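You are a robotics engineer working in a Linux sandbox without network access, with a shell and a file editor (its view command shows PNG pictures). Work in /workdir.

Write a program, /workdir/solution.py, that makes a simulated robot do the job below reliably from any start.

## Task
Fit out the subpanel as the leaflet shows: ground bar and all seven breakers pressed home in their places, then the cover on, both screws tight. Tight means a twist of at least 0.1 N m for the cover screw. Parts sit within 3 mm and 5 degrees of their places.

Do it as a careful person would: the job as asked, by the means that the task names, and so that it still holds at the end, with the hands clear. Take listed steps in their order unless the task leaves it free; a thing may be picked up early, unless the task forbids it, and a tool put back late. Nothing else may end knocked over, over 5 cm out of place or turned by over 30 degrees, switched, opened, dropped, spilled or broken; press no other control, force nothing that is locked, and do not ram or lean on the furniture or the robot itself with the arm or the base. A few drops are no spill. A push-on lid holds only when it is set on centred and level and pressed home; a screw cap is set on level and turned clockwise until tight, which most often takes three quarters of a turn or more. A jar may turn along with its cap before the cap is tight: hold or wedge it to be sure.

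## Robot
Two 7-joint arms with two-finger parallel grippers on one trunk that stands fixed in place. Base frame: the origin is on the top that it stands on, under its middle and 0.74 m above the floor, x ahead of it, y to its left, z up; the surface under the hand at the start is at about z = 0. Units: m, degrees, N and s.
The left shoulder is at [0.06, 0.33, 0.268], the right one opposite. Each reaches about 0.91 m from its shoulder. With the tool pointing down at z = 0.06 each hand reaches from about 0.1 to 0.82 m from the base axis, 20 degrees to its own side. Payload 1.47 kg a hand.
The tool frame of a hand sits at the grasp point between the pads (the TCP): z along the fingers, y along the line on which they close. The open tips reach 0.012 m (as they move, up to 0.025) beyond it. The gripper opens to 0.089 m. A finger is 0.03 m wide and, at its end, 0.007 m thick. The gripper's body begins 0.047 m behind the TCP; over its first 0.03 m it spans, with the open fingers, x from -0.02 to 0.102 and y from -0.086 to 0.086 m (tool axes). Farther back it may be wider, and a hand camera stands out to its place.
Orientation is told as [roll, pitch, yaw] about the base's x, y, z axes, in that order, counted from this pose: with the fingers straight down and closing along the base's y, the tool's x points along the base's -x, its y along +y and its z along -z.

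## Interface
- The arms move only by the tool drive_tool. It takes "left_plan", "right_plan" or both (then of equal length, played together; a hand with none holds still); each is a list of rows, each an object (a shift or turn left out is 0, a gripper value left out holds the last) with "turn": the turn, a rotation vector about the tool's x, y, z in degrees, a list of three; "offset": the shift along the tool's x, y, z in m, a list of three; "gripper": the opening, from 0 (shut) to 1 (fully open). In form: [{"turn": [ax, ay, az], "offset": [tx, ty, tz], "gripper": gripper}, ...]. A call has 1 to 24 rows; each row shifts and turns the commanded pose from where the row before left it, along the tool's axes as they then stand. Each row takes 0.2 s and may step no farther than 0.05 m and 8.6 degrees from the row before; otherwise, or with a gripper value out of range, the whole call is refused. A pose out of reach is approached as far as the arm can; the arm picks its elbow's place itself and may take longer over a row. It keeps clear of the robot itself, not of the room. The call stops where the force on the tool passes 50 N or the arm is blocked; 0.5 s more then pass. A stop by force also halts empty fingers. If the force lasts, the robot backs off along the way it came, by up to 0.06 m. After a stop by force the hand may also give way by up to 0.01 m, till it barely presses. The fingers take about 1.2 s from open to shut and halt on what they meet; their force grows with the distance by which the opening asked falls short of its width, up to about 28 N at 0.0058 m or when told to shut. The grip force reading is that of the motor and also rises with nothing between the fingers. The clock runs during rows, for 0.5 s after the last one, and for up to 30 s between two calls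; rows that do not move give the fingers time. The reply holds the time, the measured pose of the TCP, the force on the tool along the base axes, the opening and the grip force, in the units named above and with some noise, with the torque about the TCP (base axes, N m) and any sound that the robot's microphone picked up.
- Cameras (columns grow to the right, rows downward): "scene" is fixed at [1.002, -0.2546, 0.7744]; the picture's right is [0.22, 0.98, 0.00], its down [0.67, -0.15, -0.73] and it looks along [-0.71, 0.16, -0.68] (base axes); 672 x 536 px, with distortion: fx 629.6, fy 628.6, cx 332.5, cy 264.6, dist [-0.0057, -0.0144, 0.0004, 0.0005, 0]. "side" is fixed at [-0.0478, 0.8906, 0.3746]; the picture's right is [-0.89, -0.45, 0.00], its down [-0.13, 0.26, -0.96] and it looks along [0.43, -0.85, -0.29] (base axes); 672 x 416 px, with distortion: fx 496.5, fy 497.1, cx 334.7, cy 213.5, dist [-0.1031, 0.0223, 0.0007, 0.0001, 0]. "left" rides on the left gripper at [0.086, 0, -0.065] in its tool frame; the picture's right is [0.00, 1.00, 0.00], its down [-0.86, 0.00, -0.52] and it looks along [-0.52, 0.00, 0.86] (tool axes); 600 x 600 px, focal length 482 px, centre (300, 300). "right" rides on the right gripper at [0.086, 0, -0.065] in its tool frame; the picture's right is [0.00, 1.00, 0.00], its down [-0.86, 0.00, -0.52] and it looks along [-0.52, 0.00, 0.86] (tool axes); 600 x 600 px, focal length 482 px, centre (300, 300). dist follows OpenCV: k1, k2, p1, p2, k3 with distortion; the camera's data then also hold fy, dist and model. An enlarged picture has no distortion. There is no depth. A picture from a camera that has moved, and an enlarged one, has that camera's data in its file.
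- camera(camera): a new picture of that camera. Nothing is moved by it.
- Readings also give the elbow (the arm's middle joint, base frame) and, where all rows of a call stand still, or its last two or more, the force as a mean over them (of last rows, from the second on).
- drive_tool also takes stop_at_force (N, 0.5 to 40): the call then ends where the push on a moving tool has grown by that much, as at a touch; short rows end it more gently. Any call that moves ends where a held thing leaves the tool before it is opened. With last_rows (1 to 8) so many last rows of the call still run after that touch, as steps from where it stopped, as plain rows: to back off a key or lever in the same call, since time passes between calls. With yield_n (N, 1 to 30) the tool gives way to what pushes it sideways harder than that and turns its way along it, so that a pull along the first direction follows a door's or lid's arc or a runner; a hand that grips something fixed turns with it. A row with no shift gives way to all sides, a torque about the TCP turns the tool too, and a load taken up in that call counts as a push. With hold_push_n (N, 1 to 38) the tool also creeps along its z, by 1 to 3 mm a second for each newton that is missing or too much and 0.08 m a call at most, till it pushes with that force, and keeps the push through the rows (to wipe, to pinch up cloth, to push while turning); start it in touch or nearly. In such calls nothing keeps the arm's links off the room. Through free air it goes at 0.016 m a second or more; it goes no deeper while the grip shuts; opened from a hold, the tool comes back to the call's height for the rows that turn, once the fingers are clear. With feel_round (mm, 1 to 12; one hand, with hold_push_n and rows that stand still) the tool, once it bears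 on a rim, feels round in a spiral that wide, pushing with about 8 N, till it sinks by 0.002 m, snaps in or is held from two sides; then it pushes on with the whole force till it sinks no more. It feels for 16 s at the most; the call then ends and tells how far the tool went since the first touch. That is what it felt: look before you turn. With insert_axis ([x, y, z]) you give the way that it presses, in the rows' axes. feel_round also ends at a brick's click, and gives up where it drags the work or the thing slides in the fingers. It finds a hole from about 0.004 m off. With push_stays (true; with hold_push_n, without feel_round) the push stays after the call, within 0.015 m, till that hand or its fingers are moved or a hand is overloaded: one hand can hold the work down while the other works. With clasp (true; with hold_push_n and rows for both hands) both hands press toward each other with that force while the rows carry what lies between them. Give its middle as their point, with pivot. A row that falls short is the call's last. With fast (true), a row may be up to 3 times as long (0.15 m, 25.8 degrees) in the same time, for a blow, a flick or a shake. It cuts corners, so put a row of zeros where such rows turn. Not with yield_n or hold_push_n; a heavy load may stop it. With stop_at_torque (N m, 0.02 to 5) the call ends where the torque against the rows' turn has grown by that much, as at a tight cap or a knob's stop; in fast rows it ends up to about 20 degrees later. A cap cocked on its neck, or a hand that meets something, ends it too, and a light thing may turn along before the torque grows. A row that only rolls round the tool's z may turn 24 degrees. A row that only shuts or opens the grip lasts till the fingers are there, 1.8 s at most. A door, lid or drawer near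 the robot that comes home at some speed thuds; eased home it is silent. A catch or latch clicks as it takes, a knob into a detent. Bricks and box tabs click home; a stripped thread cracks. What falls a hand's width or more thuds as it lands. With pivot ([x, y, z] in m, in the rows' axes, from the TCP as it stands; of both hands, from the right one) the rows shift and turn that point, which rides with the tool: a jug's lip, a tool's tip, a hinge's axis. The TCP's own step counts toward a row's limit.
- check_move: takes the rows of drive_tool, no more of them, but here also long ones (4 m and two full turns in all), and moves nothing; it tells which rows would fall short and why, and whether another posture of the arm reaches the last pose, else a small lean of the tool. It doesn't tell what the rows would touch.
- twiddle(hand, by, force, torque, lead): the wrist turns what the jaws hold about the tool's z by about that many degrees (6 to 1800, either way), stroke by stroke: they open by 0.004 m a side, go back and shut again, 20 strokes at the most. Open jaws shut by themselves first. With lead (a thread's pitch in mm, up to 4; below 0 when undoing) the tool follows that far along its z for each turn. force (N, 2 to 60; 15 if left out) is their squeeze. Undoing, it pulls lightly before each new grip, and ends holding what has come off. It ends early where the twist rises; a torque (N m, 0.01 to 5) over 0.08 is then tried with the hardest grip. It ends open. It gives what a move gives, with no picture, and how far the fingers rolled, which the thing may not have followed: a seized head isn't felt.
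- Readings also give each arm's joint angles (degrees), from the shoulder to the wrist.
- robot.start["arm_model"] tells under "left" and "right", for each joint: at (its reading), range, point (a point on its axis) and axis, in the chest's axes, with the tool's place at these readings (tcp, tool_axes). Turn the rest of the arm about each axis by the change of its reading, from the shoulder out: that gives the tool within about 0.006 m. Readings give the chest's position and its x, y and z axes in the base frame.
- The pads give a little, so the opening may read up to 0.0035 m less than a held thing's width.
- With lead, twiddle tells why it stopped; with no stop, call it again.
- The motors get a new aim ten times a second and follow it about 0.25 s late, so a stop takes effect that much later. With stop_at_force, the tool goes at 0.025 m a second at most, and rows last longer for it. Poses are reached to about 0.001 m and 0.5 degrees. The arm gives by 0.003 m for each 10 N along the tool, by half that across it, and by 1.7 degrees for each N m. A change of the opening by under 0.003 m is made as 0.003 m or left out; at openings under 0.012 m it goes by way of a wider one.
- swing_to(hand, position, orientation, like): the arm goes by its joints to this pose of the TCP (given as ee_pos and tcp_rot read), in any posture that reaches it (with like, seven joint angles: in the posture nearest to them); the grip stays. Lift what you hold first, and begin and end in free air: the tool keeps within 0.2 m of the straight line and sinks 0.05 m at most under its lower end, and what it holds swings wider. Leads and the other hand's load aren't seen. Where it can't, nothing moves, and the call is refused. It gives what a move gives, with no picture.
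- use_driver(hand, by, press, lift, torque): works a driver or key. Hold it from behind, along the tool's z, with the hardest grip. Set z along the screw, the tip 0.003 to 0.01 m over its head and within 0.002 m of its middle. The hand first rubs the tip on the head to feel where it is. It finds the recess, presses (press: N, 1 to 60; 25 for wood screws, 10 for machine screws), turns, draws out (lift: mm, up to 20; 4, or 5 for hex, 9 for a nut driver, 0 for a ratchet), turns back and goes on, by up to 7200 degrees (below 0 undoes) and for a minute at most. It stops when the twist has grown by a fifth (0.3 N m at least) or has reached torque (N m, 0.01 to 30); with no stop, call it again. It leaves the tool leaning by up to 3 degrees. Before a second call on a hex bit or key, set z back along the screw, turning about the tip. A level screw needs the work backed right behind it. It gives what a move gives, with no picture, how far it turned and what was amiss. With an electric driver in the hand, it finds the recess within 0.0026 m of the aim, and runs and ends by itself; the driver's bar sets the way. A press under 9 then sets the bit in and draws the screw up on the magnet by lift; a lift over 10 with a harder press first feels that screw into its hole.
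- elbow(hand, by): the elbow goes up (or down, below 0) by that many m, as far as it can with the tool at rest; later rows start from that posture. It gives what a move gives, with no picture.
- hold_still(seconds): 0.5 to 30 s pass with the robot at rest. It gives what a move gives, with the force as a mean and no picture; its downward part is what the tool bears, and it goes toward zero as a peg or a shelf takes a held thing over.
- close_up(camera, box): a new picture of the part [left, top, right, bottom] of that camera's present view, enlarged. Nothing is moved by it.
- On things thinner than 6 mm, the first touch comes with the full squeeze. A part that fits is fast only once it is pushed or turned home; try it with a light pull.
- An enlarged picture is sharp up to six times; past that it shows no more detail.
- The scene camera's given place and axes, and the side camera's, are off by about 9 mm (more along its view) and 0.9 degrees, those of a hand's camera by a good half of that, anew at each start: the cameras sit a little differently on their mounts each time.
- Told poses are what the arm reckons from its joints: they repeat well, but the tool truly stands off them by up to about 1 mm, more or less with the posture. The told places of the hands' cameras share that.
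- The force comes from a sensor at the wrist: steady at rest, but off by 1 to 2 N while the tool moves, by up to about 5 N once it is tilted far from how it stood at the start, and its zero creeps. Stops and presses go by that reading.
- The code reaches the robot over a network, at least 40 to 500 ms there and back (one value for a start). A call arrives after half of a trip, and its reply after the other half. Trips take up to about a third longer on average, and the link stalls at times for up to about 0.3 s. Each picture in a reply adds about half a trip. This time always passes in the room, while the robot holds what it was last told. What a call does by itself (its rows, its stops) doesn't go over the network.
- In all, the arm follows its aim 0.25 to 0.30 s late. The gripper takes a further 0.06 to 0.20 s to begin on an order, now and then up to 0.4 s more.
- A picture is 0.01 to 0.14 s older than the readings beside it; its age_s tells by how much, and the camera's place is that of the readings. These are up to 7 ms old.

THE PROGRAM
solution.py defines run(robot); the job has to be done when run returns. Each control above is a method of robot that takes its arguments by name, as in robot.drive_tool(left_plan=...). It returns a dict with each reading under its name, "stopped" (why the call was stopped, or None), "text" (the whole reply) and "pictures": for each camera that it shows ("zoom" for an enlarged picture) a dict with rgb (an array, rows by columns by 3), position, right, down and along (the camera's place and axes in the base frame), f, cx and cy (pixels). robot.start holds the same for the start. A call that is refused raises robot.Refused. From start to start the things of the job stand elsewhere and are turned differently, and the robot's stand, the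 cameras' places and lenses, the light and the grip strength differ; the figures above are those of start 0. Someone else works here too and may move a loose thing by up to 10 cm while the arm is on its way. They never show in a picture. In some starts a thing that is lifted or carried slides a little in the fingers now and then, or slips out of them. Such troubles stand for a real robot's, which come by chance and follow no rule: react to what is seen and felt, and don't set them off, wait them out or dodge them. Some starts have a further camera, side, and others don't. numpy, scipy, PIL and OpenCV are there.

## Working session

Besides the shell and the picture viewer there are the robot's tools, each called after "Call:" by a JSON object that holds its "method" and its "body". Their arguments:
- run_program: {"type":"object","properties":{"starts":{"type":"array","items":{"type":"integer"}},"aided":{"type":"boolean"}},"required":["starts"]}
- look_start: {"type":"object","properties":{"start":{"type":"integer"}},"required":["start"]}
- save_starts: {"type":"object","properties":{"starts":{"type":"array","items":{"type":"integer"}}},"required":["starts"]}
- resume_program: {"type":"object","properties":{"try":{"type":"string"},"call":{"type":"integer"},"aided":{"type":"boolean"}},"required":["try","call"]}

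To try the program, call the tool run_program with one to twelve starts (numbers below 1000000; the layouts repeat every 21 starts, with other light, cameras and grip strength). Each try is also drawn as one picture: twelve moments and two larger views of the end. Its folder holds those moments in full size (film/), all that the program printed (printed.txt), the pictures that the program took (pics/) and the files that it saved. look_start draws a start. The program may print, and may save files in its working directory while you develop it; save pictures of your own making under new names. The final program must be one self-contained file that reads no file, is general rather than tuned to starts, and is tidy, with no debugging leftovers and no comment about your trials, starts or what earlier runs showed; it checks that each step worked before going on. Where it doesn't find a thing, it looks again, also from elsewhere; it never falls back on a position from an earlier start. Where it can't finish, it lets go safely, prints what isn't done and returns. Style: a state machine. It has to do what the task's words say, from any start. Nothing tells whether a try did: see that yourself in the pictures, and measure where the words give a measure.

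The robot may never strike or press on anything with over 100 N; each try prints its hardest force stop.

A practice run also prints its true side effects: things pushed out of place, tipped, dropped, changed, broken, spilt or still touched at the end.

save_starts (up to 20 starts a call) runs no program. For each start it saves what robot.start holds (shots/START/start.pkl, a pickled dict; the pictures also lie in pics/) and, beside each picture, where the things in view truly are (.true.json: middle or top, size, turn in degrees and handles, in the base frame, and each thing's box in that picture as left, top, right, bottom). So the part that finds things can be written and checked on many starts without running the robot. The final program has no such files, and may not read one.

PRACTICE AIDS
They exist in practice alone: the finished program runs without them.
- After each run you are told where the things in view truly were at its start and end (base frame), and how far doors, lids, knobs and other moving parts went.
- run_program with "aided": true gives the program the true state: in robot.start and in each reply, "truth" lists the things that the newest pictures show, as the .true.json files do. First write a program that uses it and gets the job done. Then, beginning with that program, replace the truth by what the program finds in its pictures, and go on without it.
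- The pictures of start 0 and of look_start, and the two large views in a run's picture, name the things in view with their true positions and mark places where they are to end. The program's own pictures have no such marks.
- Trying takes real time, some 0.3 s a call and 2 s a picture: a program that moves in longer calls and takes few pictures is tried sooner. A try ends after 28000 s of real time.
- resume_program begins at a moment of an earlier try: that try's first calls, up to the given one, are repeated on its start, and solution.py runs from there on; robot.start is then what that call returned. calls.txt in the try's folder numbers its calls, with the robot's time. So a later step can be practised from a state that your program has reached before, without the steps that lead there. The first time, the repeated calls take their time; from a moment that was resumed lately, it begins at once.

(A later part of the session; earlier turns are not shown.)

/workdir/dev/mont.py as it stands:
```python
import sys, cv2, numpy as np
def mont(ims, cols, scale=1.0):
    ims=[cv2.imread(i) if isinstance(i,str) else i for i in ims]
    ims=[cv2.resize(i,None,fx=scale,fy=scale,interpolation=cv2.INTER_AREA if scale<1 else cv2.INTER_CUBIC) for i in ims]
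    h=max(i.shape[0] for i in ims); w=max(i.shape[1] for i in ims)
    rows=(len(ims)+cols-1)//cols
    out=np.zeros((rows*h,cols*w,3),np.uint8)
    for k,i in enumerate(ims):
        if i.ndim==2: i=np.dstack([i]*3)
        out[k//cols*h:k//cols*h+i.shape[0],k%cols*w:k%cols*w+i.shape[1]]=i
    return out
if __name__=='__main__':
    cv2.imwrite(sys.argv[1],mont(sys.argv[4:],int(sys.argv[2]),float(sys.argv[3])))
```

```bash
cd /workdir; ls; wc -l dev/src/*.py dev/lib.py solution.py
```

```text
dev
pics
runs
shots
solution.py
start0
v
  144 dev/src/10_geometry.py
  175 dev/src/20_shapes.py
  114 dev/src/30_arm.py
  174 dev/src/40_shot.py
  100 dev/src/50_hand.py
   65 dev/lib.py
   74 solution.py
  846 total
```

```bash
cd /workdir; cat dev/src/10_geometry.py dev/src/20_shapes.py
```

```text
import functools
import itertools

import cv2
import numpy as np
from scipy.spatial.transform import Rotation

MM = 1e-3


# ------------------------------------------------------------------------------------------------
# Poses and boxes. A pose is a 4 x 4 matrix; most helpers also take stacks of them.
# ------------------------------------------------------------------------------------------------

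def pose(rotation=None, position=(0, 0, 0)):
    T = np.eye(4)
    if rotation is not None:
        T[:3, :3] = rotation
    T[:3, 3] = position
    return T


def shift(x=0.0, y=0.0, z=0.0):
    return pose(None, (x, y, z))


def turn(axis, degrees):
    return pose(Rotation.from_euler(axis, degrees, degrees=True).as_matrix())


def nudge(step):
    """The pose of a small step: three shifts, then a rotation vector in radians."""
    return pose(Rotation.from_rotvec(step[3:]).as_matrix(), step[:3])


def inverse(T):
    return np.linalg.inv(T)


def apply(T, points):
    return np.asarray(points) @ T[:3, :3].T + T[:3, 3]


def raised(T, height):
    return shift(z=height) @ T


def heading(vector):
    return float(np.degrees(np.arctan2(vector[1], vector[0])))


def angle_between(A, B):
    cosine = (np.trace(A[:3, :3].T @ B[:3, :3]) - 1) / 2
    return float(np.degrees(np.arccos(np.clip(cosine, -1, 1))))


def distance(A, B):
    return float(np.linalg.norm(A[:3, 3] - B[:3, 3]))


def tilt_of(T):
    """Degrees between a pose's z axis and the vertical."""
    return float(np.degrees(np.arccos(np.clip(T[2, 2], -1, 1))))


def between(A, B, share):
    spin = Rotation.from_matrix(A[:3, :3].T @ B[:3, :3]).as_rotvec()
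    return pose(A[:3, :3] @ Rotation.from_rotvec(spin * share).as_matrix(),
                A[:3, 3] + share * (B[:3, 3] - A[:3, 3]))


DOWN = np.diag([-1.0, 1.0, -1.0, 1.0])     # the tool pointing down at zero roll, pitch and yaw
CORNERS = np.array(list(itertools.product((0, 1), repeat=3)))


def box_mm(x0, x1, y0, y1, z0, z1):
    return np.array([[x0, y0, z0], [x1, y1, z1]], float) * MM


def corners_of(boxes):
    """The eight corners of each box, given as [low, high]."""
    boxes = np.asarray(boxes)
    return boxes[..., :1, :] + CORNERS * (boxes[..., 1:, :] - boxes[..., :1, :])


class Solids:
    """A set of boxes, each standing at its own pose."""

    def __init__(self, items=()):
        items = [(T, box) for T, boxes in items for box in boxes]
        self.axes = np.array([T[:3, :3] for T, _ in items]).reshape(-1, 3, 3)
        self.centre = np.array([apply(T, box.mean(0)) for T, box in items]).reshape(-1, 3)
        self.half = np.array([(box[1] - box[0]) / 2 for _, box in items]).reshape(-1, 3)

    def gap_to_points(self, points):
        """Distance from each point to the nearest box."""
        if not len(self.half):
            return np.full(points.shape[:-1], np.inf)
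        flat = points.reshape(-1, 3)
        local = flat @ self.axes - np.einsum("mi,mij->mj", self.centre, self.axes)[:, None]
        outside = np.maximum(np.abs(local) - self.half[:, None], 0)
        return np.sqrt((outside ** 2).sum(-1).min(0)).reshape(points.shape[:-1])

    def gap_to_boxes(self, poses, boxes, enough=0.04):
        """Least gap, by separating axes, between these solids and `boxes` at each of `poses`."""
        gaps = np.full((len(poses), len(boxes)), enough)
        if not len(self.half):
            return gaps
        half = (boxes[:, 1] - boxes[:, 0]) / 2
        centre = np.einsum("nij,kj->nki", poses[:, :3, :3], boxes.mean(1)) + poses[:, None, :3, 3]
        local = centre.reshape(-1, 3) @ self.axes - np.einsum("mi,mij->mj", self.centre, self.axes)[:, None]
        rough = np.linalg.norm(np.maximum(np.abs(local) - self.half[:, None], 0), axis=-1)
        m, n, k = np.nonzero(rough.reshape(-1, *gaps.shape) < np.linalg.norm(half, axis=1) + enough)
        if not len(m):
            return gaps
        t = local.reshape(len(self.half), *gaps.shape, 3)[m, n, k]
        R = self.axes[m].transpose(0, 2, 1) @ poses[n, :3, :3]
        size, a, b = np.abs(R), self.half[m], half[k]
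        best = np.maximum((np.abs(t) - a - np.einsum("pij,pj->pi", size, b)).max(1),
                          (np.abs(np.einsum("pi,pij->pj", t, R)) - b - np.einsum("pi,pij->pj", a, size)).max(1))
        for i, j in itertools.product(range(3), repeat=2):
            i1, i2, j1, j2 = (i + 1) % 3, (i + 2) % 3, (j + 1) % 3, (j + 2) % 3
            apart = (np.abs(t[:, i2] * R[:, i1, j] - t[:, i1] * R[:, i2, j])
                     - a[:, i1] * size[:, i2, j] - a[:, i2] * size[:, i1, j]
                     - b[:, j1] * size[:, i, j2] - b[:, j2] * size[:, i, j1])
            length = np.hypot(R[:, i1, j], R[:, i2, j])
            best = np.maximum(best, np.where(length > 0.05, apart / np.maximum(length, 0.05), -1.0))
        np.minimum.at(gaps, (n, k), best)
        return gaps

    def hide(self, points, eye, slack=0.0003):
        """Which of the points a box hides from the eye."""
        if not len(self.half):
            return np.zeros(len(points), bool)
        offset = np.einsum("mi,mij->mj", self.centre, self.axes)[:, None]
        start = points @ self.axes - offset
        ray = (eye - points) @ self.axes
        ray[np.abs(ray) < 1e-9] = 1e-9
        half = np.maximum(self.half[:, None] - slack, 1e-5)
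        a, b = (-half - start) / ray, (half - start) / ray
        enter, leave = np.minimum(a, b).max(-1), np.maximum(a, b).min(-1)
        return ((enter < leave) & (leave > 0) & (enter < 1)).any(0)


# ------------------------------------------------------------------------------------------------
# The shapes of the parts and of the hand. Each part's frame is that of the panel once it is fitted:
# x towards the slot numbers, y towards slot 1, z up from the part's underside.
# ------------------------------------------------------------------------------------------------

def line_marks(a, b, spacing, bright=(0, 0, 0)):
    """Rows of [point, direction, way to the brighter side] along a straight edge."""
    a, b = np.asarray(a, float), np.asarray(b, float)
    length = np.linalg.norm(b - a)
    count = max(2, int(length / spacing))
    points = a + ((np.arange(count) + 1) / (count + 1))[:, None] * (b - a)
    return np.hstack([points, np.tile(np.r_[(b - a) / length, bright], (count, 1))])


def rectangle_marks(x0, x1, y0, y1, z, spacing, inside=0):
    """A level rectangle (mm) whose inside is brighter (1), darker (-1) or either (0)."""
    corner = np.array([(x0, y0, z), (x1, y0, z), (x1, y1, z), (x0, y1, z)]) * MM
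    inward = np.array([(0, 1, 0), (-1, 0, 0), (0, -1, 0), (1, 0, 0)])
    return np.vstack([line_marks(corner[i], corner[(i + 1) % 4], spacing * MM, inside * inward[i])
                      for i in range(4)])


def circle_marks(x, y, z, radius, count, inside=0):
    angle = np.arange(count) * 2 * np.pi / count
    outward = np.c_[np.cos(angle), np.sin(angle), 0 * angle]
    return np.hstack([(np.array([x, y, z]) + radius * outward) * MM,
                      np.cross((0, 0, 1), outward), -inside * outward])


def box_marks(box, spacing):
    corner = corners_of(box)
    return np.vstack([line_marks(corner[i], corner[j], spacing * MM)
                      for i, j in itertools.combinations(range(8), 2) if i ^ j in (1, 2, 4)])


UPWARD = {"+z": np.eye(4), "-z": turn("x", 180), "+y": turn("x", 90), "-y": turn("x", -90),
          "+x": turn("y", -90), "-x": turn("y", 90)}


class Shape:
    """The boxes that a thing fills, their colours, and the edges by which it is located."""

    def __init__(self, boxes, marks=(np.zeros((0, 9)),), colours=()):
        self.boxes = np.array(boxes)
        self.marks = np.vstack(marks)
        self.colours = colours
        self.bounds = np.array([self.boxes[:, 0].min(0), self.boxes[:, 1].max(0)])
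        self.middle = self.bounds.mean(0)

    def marks_from(self, eye):
        """The marks to use when the shape is seen from `eye`, given in its own frame."""
        return self.marks

    def resting(self, up, x=0.0, y=0.0, yaw=0.0, floor=0.0):
        """The pose with the named axis ("+z", "-y", ...) upward and the middle above (x, y)."""
        tipped = UPWARD[up] @ shift(*-self.middle)
        return shift(x, y, floor - apply(tipped, corners_of(self.bounds))[:, 2].min()) @ turn("z", yaw) @ tipped


class ScrewShape(Shape):
    """A shank and a head, both round, so its marks are its outline as seen."""

    PARTS = ((2.8 * MM, 0.0, 20 * MM), (5.5 * MM, 20 * MM, 24 * MM))     # radius, from z, to z

    def __init__(self):
        super().__init__([box_mm(-2.4, 2.4, -2.4, 2.4, 0, 20), box_mm(-4.6, 4.6, -4.6, 4.6, 20, 24)],
                         colours=("grey", "grey"))

    def marks_from(self, eye):
        side = np.cross((0, 0, 1), eye)
        side /= np.linalg.norm(side)
        marks = []
        for radius, low, high in self.PARTS:
            for way in (side, -side):
                marks.append(line_marks(radius * way + (0, 0, low), radius * way + (0, 0, high), 0.7 * MM, -way))
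            for z, outward in ((low, -1), (high, 1)):
                ring = circle_marks(0, 0, z / MM, radius / MM - 0.5, 32, 1)
                facing = outward * (eye[2] - z) > 0
                ring = ring[(ring[:, :2] @ eye[:2] < 0) == facing]
                if not (z == high and low == 0):
                    ring[:, 6:] = (0, 0, -outward)
                    marks.append(ring)
        return np.vstack(marks)

    def resting(self, up, x=0.0, y=0.0, yaw=0.0, floor=0.0):
        """Lying on the edge of its head and on its tip, with the head towards `yaw`."""
        return shift(x, y, floor + 4.25 * MM) @ turn("z", yaw) @ turn("y", 81.3) @ shift(*-self.middle)


class BarShape(Shape):
    """Its faces mirror the bench when seen at a slant, so only the one that faces the eye is used."""

    def marks_from(self, eye):
        offset = eye - self.middle
        axis = np.argmax(np.abs(offset) * (1.0, 0.5, 1.0))
        level = self.bounds[int(offset[axis] > 0), axis]
        return self.marks[np.abs(self.marks[:, axis] - level) < 1e-6]


def breaker_shape(colour, poles):
    half = 12.3 + 14.0 * (poles - 1)
    toggle = 6.0 + 14.0 * (poles - 1)
    boxes = [box_mm(-37, 37, -half, half, 0, 45), box_mm(-20, 20, -half, half, 45, 59.8),
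             box_mm(-11.8, -4.2, -toggle, toggle, 59.8, 69.7)]
    dots = [circle_marks(-29, 28 * (pole - (poles - 1) / 2), 45, 1.7, 6, 1) for pole in range(poles)]
    marks = [box_marks(box, spacing) for box, spacing in zip(boxes, (4, 3, 3))]
    return Shape(boxes, marks + dots, ("dark", colour, "dark"))


SLOT_PITCH = 0.028
RIM_HEIGHT = 0.058
BOSSES = ((-0.0685, 0.1245), (0.0685, -0.1245))


def panel_shape():
    walls = [box_mm(-82, -79, -135, 135, 0, 58), box_mm(79, 82, -135, 135, 0, 58),
             box_mm(-82, 82, -135, -132, 0, 58), box_mm(-82, 82, 132, 135, 0, 58)]
    inner = [box_mm(-70, -54, -60, 60, 0, 30), box_mm(-40, -38, -113, 113, 0, 26),
             box_mm(38, 40, -113, 113, 0, 26), box_mm(-79, 79, -132, 132, 0, 3)]
    marks = [rectangle_marks(-82, 82, -135, 135, 58, 8), rectangle_marks(-79, 79, -132, 132, 58, 8, -1)]
    for x, y in np.array(BOSSES) / MM:
        inner.append(box_mm(x - 6, x + 6, y - 6, y + 6, 0, 58))
        marks += [circle_marks(x, y, 58, 7.9, 12, 1), circle_marks(x, y, 58, 2.1, 8, -1)]
    marks += [circle_marks(-62, y, 38, 2.1, 8, 1) for y in (-40, 40)]
    marks += [rectangle_marks(47.3, 60.0, y - 6.15, y + 6.15, y * 0 + 3.5, 5, 1) for y in np.arange(-98, 99, 28)]
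    return Shape(walls + inner, marks)


def cover_shape():
    plate = [box_mm(-86, -21.7, -139, 139, 0, 2), box_mm(21.7, 86, -139, 139, 0, 2),
             box_mm(-22, 22, -139, -112.5, 0, 2), box_mm(-22, 22, 112.5, 139, 0, 2)]
    knob = box_mm(38.4, 51.4, -27.3, 27.3, 2, 21)
    marks = [rectangle_marks(-86, 86, -139, 139, 2, 8), rectangle_marks(-21.7, 21.7, -112.5, 112.5, 2, 8),
             rectangle_marks(-57, -28.8, -112.3, 112.3, 2, 8, 1), box_marks(knob, 5)]
    marks += [rectangle_marks(x - 4.1, x + 4.1, y - 4.1, y + 4.1, 2, 3) for x, y in np.array(BOSSES) / MM]
    return Shape(plate + [knob], marks, ("grey",) * 4 + ("dark",))


BAR_BOX = box_mm(-6, 6, -55, 55, 0, 16)
SHAPES = {
    "panel": panel_shape(),
    "cover": cover_shape(),
    "screw": ScrewShape(),
    "bar": BarShape([BAR_BOX], [box_marks(BAR_BOX, 3)], ("grey",)),
    "red": breaker_shape("red", 2),
    "yellow": breaker_shape("yellow", 1),
    "blue": breaker_shape("blue", 1),
    "green": breaker_shape("green", 1),
}

OPEN = 0.0889
CAMERA_MOUNT = pose(np.array([[0, 1, 0], [-0.8567, 0, -0.5158], [-0.5158, 0, 0.8567]]).T, (0.086, 0, -0.065))


def tip_reach(opening):
    """How far the finger tips reach beyond the TCP: the fingers swing on 55 mm links."""
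    return float(np.sqrt(0.055 ** 2 - (opening / 2 - 0.009) ** 2) - 0.0299)


def finger_boxes(opening):
    w, tip = opening / 2 / MM, tip_reach(opening) / MM
    right = [box_mm(-15.5, 15.5, w, w + 7, tip - 20, tip), box_mm(-15.5, 15.5, w, w + 12, tip - 42, tip - 20),
             box_mm(-16, 16, w, w + 24, tip - 52, tip - 42), box_mm(-18, 18, 10, max(w + 42, 58), -100, tip - 52)]
    return np.array(right + [box[::-1] * (0, -1, 0) + box * (1, 0, 1) for box in right])


HAND_BODY = np.array([box_mm(-26, 26, -48, 48, -77, -47), box_mm(-38, 38, -52, 52, -155, -77),
                      box_mm(-56, -20, -20, 20, -118, -70), box_mm(68, 104, -17, 17, -92, -52),
                      box_mm(30, 75, -6, 6, -128, -80), box_mm(-46, 46, -56, 56, -215, -155)])


def hand_boxes(opening):
    return np.vstack([finger_boxes(opening), HAND_BODY])
```

```bash
cd /workdir; cat dev/src/30_arm.py dev/src/40_shot.py dev/src/50_hand.py
```

```text
# ------------------------------------------------------------------------------------------------
# Arm kinematics, for many postures at once. Joint angles are in radians.
# ------------------------------------------------------------------------------------------------

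def skew(v):
    return np.array([[0, -v[2], v[1]], [v[2], 0, -v[0]], [-v[1], v[0], 0]])


class Arm:
    def __init__(self, name, start):
        model = start["arm_model"][name]
        chest = pose(np.array(start["chest axes"], float).T, start["chest position"])
        self.name = name
        self.reference = np.radians(model["at"])
        self.limits = np.radians(model["range"])
        self.points = apply(chest, model["point"])
        self.axes = np.array(model["axis"]) @ chest[:3, :3].T
        self.axes /= np.linalg.norm(self.axes, axis=1, keepdims=True)
        self.skews = np.array([skew(axis) for axis in self.axes])
        self.tool = chest @ pose(Rotation.from_matrix(np.array(model["tool_axes"]).T).as_matrix(), model["tcp"])
        self.shoulder = self.points[0]
        self.handed = np.sign(self.axes[0, 2])
        self.ball_link, self.ball_centre, self.ball_radius = self._balls()

    def _balls(self):
        """Balls that enclose the links from the shoulder to the flange."""
        shoulder, _, upper, elbow, wrist, _, flange = self.points
        forearm = wrist + self.axes[4] * ((elbow - wrist) @ self.axes[4])
        knuckle = flange + self.axes[6] * ((wrist - flange) @ self.axes[6])
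        balls = [(1, shoulder + share * (upper - shoulder), 0.075) for share in (0.0, 0.35, 0.7)]
        balls += [(2, elbow, 0.095)]
        balls += [(3, forearm + share * (wrist - forearm), 0.062) for share in (0.1, 0.33, 0.56, 0.78)]
        balls += [(4, wrist, 0.07), (5, knuckle, 0.058), (5, (knuckle + flange) / 2, 0.052)]
        return tuple(np.array(column) for column in zip(*balls))

    def _links(self, q):
        """Rotation and shift of each link from the reference posture."""
        change = q - self.reference
        R, p = np.broadcast_to(np.eye(3), (len(q), 3, 3)), np.zeros((len(q), 3))
        rotations, shifts = [], []
        for K, point, angle in zip(self.skews, self.points, change.T):
            own = np.eye(3) + np.sin(angle)[:, None, None] * K + (1 - np.cos(angle))[:, None, None] * (K @ K)
            turned = R @ own
            R, p = turned, p + R @ point - turned @ point
            rotations.append(R)
            shifts.append(p)
        return np.stack(rotations, 1), np.stack(shifts, 1)

    def _tool_of(self, R, p):
        T = np.tile(np.eye(4), (len(R), 1, 1))
        T[:, :3, :3] = R[:, 6] @ self.tool[:3, :3]
        T[:, :3, 3] = R[:, 6] @ self.tool[:3, 3] + p[:, 6]
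        return T

    def layout(self, q):
        """The tool's poses and the centres of the arm's balls."""
        R, p = self._links(q)
        balls = np.einsum("nkij,kj->nki", R[:, self.ball_link], self.ball_centre) + p[:, self.ball_link]
        return self._tool_of(R, p), balls

    def solve(self, targets, q, rounds=25):
        """Damped least squares from the postures q. Gives the postures and which of them got there."""
        low, high = self.limits.T
        for step in range(rounds + 1):
            R, p = self._links(q)
            T = self._tool_of(R, p)
            twist = Rotation.from_matrix(targets[:, :3, :3] @ T[:, :3, :3].transpose(0, 2, 1)).as_rotvec()
            error = np.hstack([targets[:, :3, 3] - T[:, :3, 3], 0.25 * twist])
            size = np.linalg.norm(error, axis=1)
            if step == rounds or size.max() < 1e-4:
                return q, size < 5e-4
            axes = np.einsum("nkij,kj->nki", R, self.axes)
            points = np.einsum("nkij,kj->nki", R, self.points) + p
            J = np.concatenate([np.cross(axes, T[:, None, :3, 3] - points), 0.25 * axes], axis=2)
            damping = (1e-5 + 0.05 * size ** 2)[:, None, None] * np.eye(6)
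            move = (J @ np.linalg.solve(J.transpose(0, 2, 1) @ J + damping, error[..., None]))[..., 0]
            move *= np.minimum(1, 0.5 / np.maximum(np.abs(move).max(1, keepdims=True), 1e-9))
            q = q + move
            q[:, ::2] = (q[:, ::2] + np.pi) % (2 * np.pi) - np.pi
            q[:, 1::2] = np.clip(q[:, 1::2], low[1::2], high[1::2])

    def seeds(self, targets, swivel, flipped=False):
        """Elbow-up postures that nearly reach the targets, with the upper arm rolled by `swivel`."""
        upper, fore = 0.2977, 0.3512
        wrist = targets[:, :3, 3] - 0.247 * targets[:, :3, 2] - self.shoulder
        out = np.maximum(np.hypot(wrist[:, 0], wrist[:, 1]) + 0.06 * targets[:, 2, 2], 0.05)
        span = np.clip(np.hypot(out, wrist[:, 2]), 0.12, 0.63)
        bend = np.arccos((upper ** 2 + fore ** 2 - span ** 2) / (2 * upper * fore))
        lift = np.arccos((upper ** 2 + span ** 2 - fore ** 2) / (2 * upper * span))
        q = np.zeros((len(targets), 7))
        q[:, 0] = np.arctan2(wrist[:, 1], wrist[:, 0]) - swivel
        q[:, 1] = np.pi / 2 - np.arctan2(wrist[:, 2], out) - lift - 0.177
        q[:, 2] = swivel
        q[:, 3] = np.pi + 0.4 - bend
        forearm = (Rotation.from_euler("ZYZ", q[:, :3]) * Rotation.from_rotvec(q[:, 3:4] * (0, 1, 0))).as_matrix()
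        rest = forearm.transpose(0, 2, 1) @ targets[:, :3, :3] * (-1, -1, 1)
        q[:, 4] = np.arctan2(rest[:, 1, 2], rest[:, 0, 2])
        q[:, 5] = np.arccos(np.clip(rest[:, 2, 2], -1, 1))
        q[:, 6] = np.arctan2(rest[:, 2, 1], -rest[:, 2, 0])
        if flipped:
            q[:, 4:] = q[:, 4:] * (1, -1, 1) + (np.pi, 0, np.pi)
        q[:, ::2] = (q[:, ::2] * self.handed + np.pi) % (2 * np.pi) - np.pi
        return q

    def strain(self, q):
        """How awkward postures are: twisted, near a limit or near a singularity. Infinite if unusable."""
        room = np.degrees(np.minimum(q - self.limits[:, 0], self.limits[:, 1] - q)).min(1)
        elbow, wrist = np.degrees(q[:, 3]), np.degrees(np.abs(q[:, 5]))
        cost = (0.25 * q[:, 2] ** 2 + 0.2 * q[:, 4] ** 2 + 0.03 * q[:, 6] ** 2 + 0.5 * (q[:, 5] < 0)
                + (np.maximum(25 - room, 0) / 15) ** 2 + (np.maximum(60 - elbow, 0) / 20) ** 2
                + (np.maximum(25 - wrist, 0) / 15) ** 2)
        return np.where((room > 6) & (elbow > 33) & (wrist > 8), cost, np.inf)


# ------------------------------------------------------------------------------------------------
# Pictures, and the fitting of known shapes to their edges
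# ------------------------------------------------------------------------------------------------

class Shot:
    """One picture of a hand camera, with the pose of the hand that took it."""

    def __init__(self, picture, hand, tcp, opening):
        told = Rotation.from_matrix(np.array([picture["right"], picture["down"], picture["along"]]).T)
        self.hand = hand
        self.tool = pose(told.as_matrix() @ CAMERA_MOUNT[:3, :3].T, tcp)
        self.opening = opening
        self.rgb = np.asarray(picture["rgb"])
        self.focal = float(picture["f"])
        self.centre = np.array([picture["cx"], picture["cy"]], float)
        self.size = np.array(self.rgb.shape[1::-1])
        self.soft = cv2.GaussianBlur(np.sqrt(self.rgb.astype(np.float32) + 4), (0, 0), 0.8)
        margin = np.array([[-1.5 * MM], [1.5 * MM]])
        self.fingers = Solids([(self.tool, finger_boxes(opening)[[0, 1, 2, 4, 5, 6]] + margin)])

    def cool(self):
        """Blue over red: high on bare metal and low on wood, in light and in shade alike."""
        level = np.log(cv2.GaussianBlur(self.rgb.astype(np.float32), (0, 0), 2.0) + 10)
        return 20 * (level[..., 2] - level[..., 0])

    @property
    def camera(self):
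        return self.tool @ self.hand.mount

    def project(self, points):
        camera = self.camera
        local = (np.asarray(points) - camera[:3, 3]) @ camera[:3, :3]
        return local[..., :2] / np.maximum(local[..., 2:], 1e-3) * self.focal + self.centre

    def rays(self, pixels):
        flat = (np.asarray(pixels, float) - self.centre) / self.focal
        return np.concatenate([flat, np.ones_like(flat[..., :1])], -1) @ self.camera[:3, :3].T

    def on_level(self, pixels, height):
        """Where the rays through these pixels meet the level plane at this height."""
        eye, rays = self.camera[:3, 3], self.rays(pixels)
        return eye + rays * ((height - eye[2]) / np.minimum(rays[..., 2:], -0.02))

    def inside(self, pixels, border=0.0):
        return ((pixels > border) & (pixels < self.size - border)).all(-1)

    def sees(self, points, blockers=None, border=4.0):
        eye = self.camera[:3, 3]
        seen = self.inside(self.project(points), border) & ~self.fingers.hide(points, eye)
        return seen if blockers is None else seen & ~blockers.hide(points, eye)


def sample(image, pixels):
    """Bilinear samples of an image at an array of pixel positions (rows by columns by 2)."""
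    grid = (pixels - 0.5).astype(np.float32)
    return cv2.remap(image, grid[..., 0], grid[..., 1], cv2.INTER_LINEAR, borderMode=cv2.BORDER_REPLICATE)


class Edges:
    """The picture edges found near the visible marks of a shape at pose T.

    For each mark: `point` in the base frame, `miss` in pixels, and `slope`, by which the miss
    shrinks when the point moves.
    """

    def __init__(self, shot, shape, T, radius, blockers, image="soft"):
        marks = shape.marks_from(apply(inverse(T), shot.camera[:3, 3]))
        points = apply(T, marks[:, :3])
        seen = shot.sees(points, blockers, radius + 2)
        points, marks = points[seen], marks[seen]
        self.visible = len(points)
        self.point, self.slope, self.miss = np.zeros((0, 3)), np.zeros((0, 3)), np.zeros(0)
        if not self.visible:
            return
        pixel = shot.project(points)
        moves = np.stack([(shot.project(points + 1e-5 * axis) - pixel) / 1e-5 for axis in np.eye(3)], -1)
        along = np.einsum("nij,nj->ni", moves, marks[:, 3:6] @ T[:3, :3].T)
        along /= np.maximum(np.linalg.norm(along, axis=1, keepdims=True), 1e-9)
        across = along[:, ::-1] * (-1, 1)
        slope = np.einsum("ni,nij->nj", across, moves)
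        sign = np.sign(np.einsum("ni,ni->n", slope, marks[:, 6:9] @ T[:3, :3].T))

        steps = np.arange(-radius - 1.0, radius + 1.01, 0.5)
        line = pixel[:, None] + steps[None, :, None] * across[:, None]
        profile = sum(sample(getattr(shot, image), line + side * along[:, None]) for side in (-2, -1, 0, 1, 2)) / 5
        profile = np.atleast_3d(profile)
        change = profile[:, 2:] - profile[:, :-2]
        strength = np.linalg.norm(change, axis=2) * (sign[:, None] * change.sum(2) >= 0)
        left, middle, right = strength[:, :-2], strength[:, 1:-1], strength[:, 2:]
        steps = steps[2:-2]
        peaks = np.where((middle >= left) & (middle > right) & (middle > 0.22), np.sqrt(middle), 0)
        best = (peaks * np.exp(-0.4 * (steps / radius) ** 2)).argmax(1)
        rows = np.arange(len(best))
        found = peaks[rows, best] > 0
        a, b, c = left[rows, best], middle[rows, best], right[rows, best]
        miss = steps[best] + 0.25 * (a - c) / np.minimum(a - 2 * b + c, -1e-6)
        self.point, self.slope, self.miss = points[found], slope[found], miss[found]

    def rows(self, frame):
        """How each miss shrinks under a small step (shift, turn) of the shape in this frame."""
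        slope = self.slope @ frame[:3, :3]
        return np.hstack([slope, np.cross(apply(inverse(frame), self.point), slope)])


def robust_step(rows, miss, so_far, sigma, scale):
    """The step that best explains the misses, given a prior of `sigma` on the whole step."""
    step, weight = np.zeros(len(sigma)), np.ones(len(miss))
    for width in (3.0, 2.0, 1.4, 1.0, 1.0):
        weight = 1 / (1 + ((miss - rows @ step) / (width * scale)) ** 2) ** 2
        weight /= max(scale, 1.0) ** 2
        normal = rows.T @ (rows * weight[:, None]) + np.diag(1 / sigma ** 2)
        step = np.linalg.solve(normal, rows.T @ (weight * miss) - so_far / sigma ** 2)
    return step


def spread(x, y, z, roll, pitch, yaw):
    """A prior on a step, from mm and degrees."""
    return np.r_[np.array([x, y, z]) * MM, np.radians([roll, pitch, yaw])]


LYING = spread(20, 20, 0.05, 0.02, 0.02, 20)


def fit(shape, T, shots, sigma=LYING, frame=None, radii=(9, 6, 4, 2.5, 2), others=(), image="soft"):
    """Refine a pose by the edges. Gives the pose and the share of visible marks that lie on an edge."""
    frame = shift(*apply(T, shape.middle)) if frame is None else frame
    so_far, share = np.zeros(6), 0.0
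    for radius in radii:
        blockers = Solids([(T, shape.boxes), *others])
        edges = [Edges(shot, shape, T, radius, blockers, image) for shot in shots]
        miss = np.concatenate([e.miss for e in edges])
        if len(miss) < 8:
            return T, 0.0
        rows = np.vstack([e.rows(frame) for e in edges])
        step = robust_step(rows, miss, so_far, sigma, max(radius / 3, 0.7))
        so_far += step
        T = frame @ nudge(step) @ inverse(frame) @ T
        share = np.sum(np.abs(miss - rows @ step) < 1.2) / sum(e.visible for e in edges)
    return T, float(share)


def calibrate(hand, panel, shots, others=()):
    """Find how the hand's camera truly sits, and where the panel stands, from several views of it."""
    shape = SHAPES["panel"]
    sigma = np.r_[spread(20, 20, 0.3, 0.05, 0.05, 10), spread(6, 6, 6, 1, 1, 1),
                  np.tile(spread(0.1, 0.1, 0.1, 0.01, 0.01, 0.01), len(shots))]
    so_far, share = np.zeros(len(sigma)), 0.0
    # Each view is first fitted freely, so that its edges are matched whatever the mount's error.
    loose = spread(8, 8, 8, 1, 1, 2)
    seen = [fit(shape, panel, [shot], loose, radii=(16, 12, 8, 5, 3, 2), others=others) for shot in shots]
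    seen = [inverse(shot.camera) @ T for shot, (T, _) in zip(shots, seen)]
    for _ in range(3):
        blocks, misses, visible = [], [], 0
        for k, shot in enumerate(shots):
            T = shot.camera @ seen[k]
            edges = Edges(shot, shape, T, 2, Solids([(T, shape.boxes), *others]))
            own = 12 + 6 * k
            expected = shot.camera @ inverse(nudge(so_far[own:own + 6])) @ inverse(shot.camera) @ panel
            moved = apply(expected @ inverse(T), edges.point) - edges.point
            block = np.zeros((len(edges.miss), len(sigma)))
            block[:, :6] = edges.rows(panel)
            block[:, 6:12] = block[:, own:own + 6] = -edges.rows(shot.camera)
            blocks.append(block)
            misses.append(edges.miss - np.einsum("ni,ni->n", edges.slope, moved))
            visible += edges.visible
        rows, miss = np.vstack(blocks), np.concatenate(misses)
        step = robust_step(rows, miss, so_far, sigma, max(np.median(np.abs(miss)), 0.7))
        so_far += step
        panel, hand.mount = panel @ nudge(step[:6]), hand.mount @ nudge(step[6:12])
        share = np.sum(np.abs(miss - rows @ step) < 1.2) / max(visible, 1)
    return panel, float(share)


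# ------------------------------------------------------------------------------------------------
# The robot's controls
# ------------------------------------------------------------------------------------------------

class Setback(Exception):
    """A step did not work as planned; the state machine looks again and tries anew."""


class Link:
    """Calls the robot and keeps its latest readings."""

    def __init__(self, robot):
        self.robot = robot
        self.readings = dict(robot.start)

    def call(self, control, **arguments):
        try:
            reply = getattr(self.robot, control)(**arguments)
        except self.robot.Refused as refusal:
            raise Setback(f"{control} was refused: {refusal}") from None
        if "time_s" in reply:
            self.readings = reply
        return reply


class Hand:
    """One arm with its gripper and camera."""

    def __init__(self, link, name):
        self.link, self.name = link, name
        self.arm = Arm(name, link.robot.start)
        self.mount = CAMERA_MOUNT.copy()
        self.calibrated = False

    def reading(self, key):
        return np.array(self.link.readings[f"{self.name}_{key}"], float)

    @property
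    def tool(self):
        return shift(*self.reading("ee_pos")) @ turn("xyz", self.reading("tcp_rot")) @ DOWN

    @property
    def q(self):
        return np.radians(self.reading("joint angles"))

    @property
    def opening(self):
        return float(self.reading("opening"))

    def drive(self, rows, **options):
        return self.link.call("drive_tool", **{f"{self.name}_plan": rows}, **options)

    def rows_through(self, targets, step=0.03):
        rows, here = [], self.tool
        for target in targets:
            count = int(max(distance(here, target) / step, angle_between(here, target) / 7.5)) + 1
            poses = [between(here, target, k / count) for k in range(count + 1)]
            for a, b in zip(poses, poses[1:]):
                move = inverse(a) @ b
                spin = Rotation.from_matrix(move[:3, :3]).as_rotvec(degrees=True)
                rows.append({"offset": move[:3, 3].tolist(), "turn": spin.tolist()})
            here = target
        return rows

    def line(self, *targets, step=0.03, **options):
        """Move the tool straight through the targets. Gives the reason if the move was stopped."""
        rows = self.rows_through(targets, step)
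        for first in range(0, len(rows), 24):
            stopped = self.drive(rows[first:first + 24], **options)["stopped"]
            if stopped:
                return stopped
        return None

    def swing(self, q):
        """Go to a posture by the joints."""
        T = self.arm.layout(q[None])[0][0]
        angles = Rotation.from_matrix((T @ DOWN)[:3, :3]).as_euler("xyz", degrees=True)
        return self.link.call("swing_to", hand=self.name, position=T[:3, 3].tolist(),
                              orientation=angles.tolist(), like=np.degrees(q).tolist())["stopped"]

    def grip(self, opening):
        return self.drive([{"gripper": float(np.clip(opening / OPEN, 0, 1))}])

    def rest(self, seconds=0.5):
        return self.link.call("hold_still", seconds=seconds)

    def look(self, at=None, span=None):
        """A picture; with `at` and `span` (m), enlarged round that place."""
        if at is not None:
            local = apply(inverse(self.tool @ self.mount), at)
            focal = self.link.robot.start["pictures"][self.name]["f"]
            half = float(np.clip(focal * span / 2 / local[2], 50, 300))
            middle = np.clip(300 + focal * local[:2] / local[2], half, 600 - half)
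            box = np.round(np.r_[middle - half, middle + half]).astype(int).tolist()
            picture = self.link.call("close_up", camera=self.name, box=box)["pictures"]["zoom"]
        else:
            picture = self.link.call("camera", camera=self.name)["pictures"][self.name]
        return Shot(picture, self, self.reading("ee_pos"), self.opening)
```

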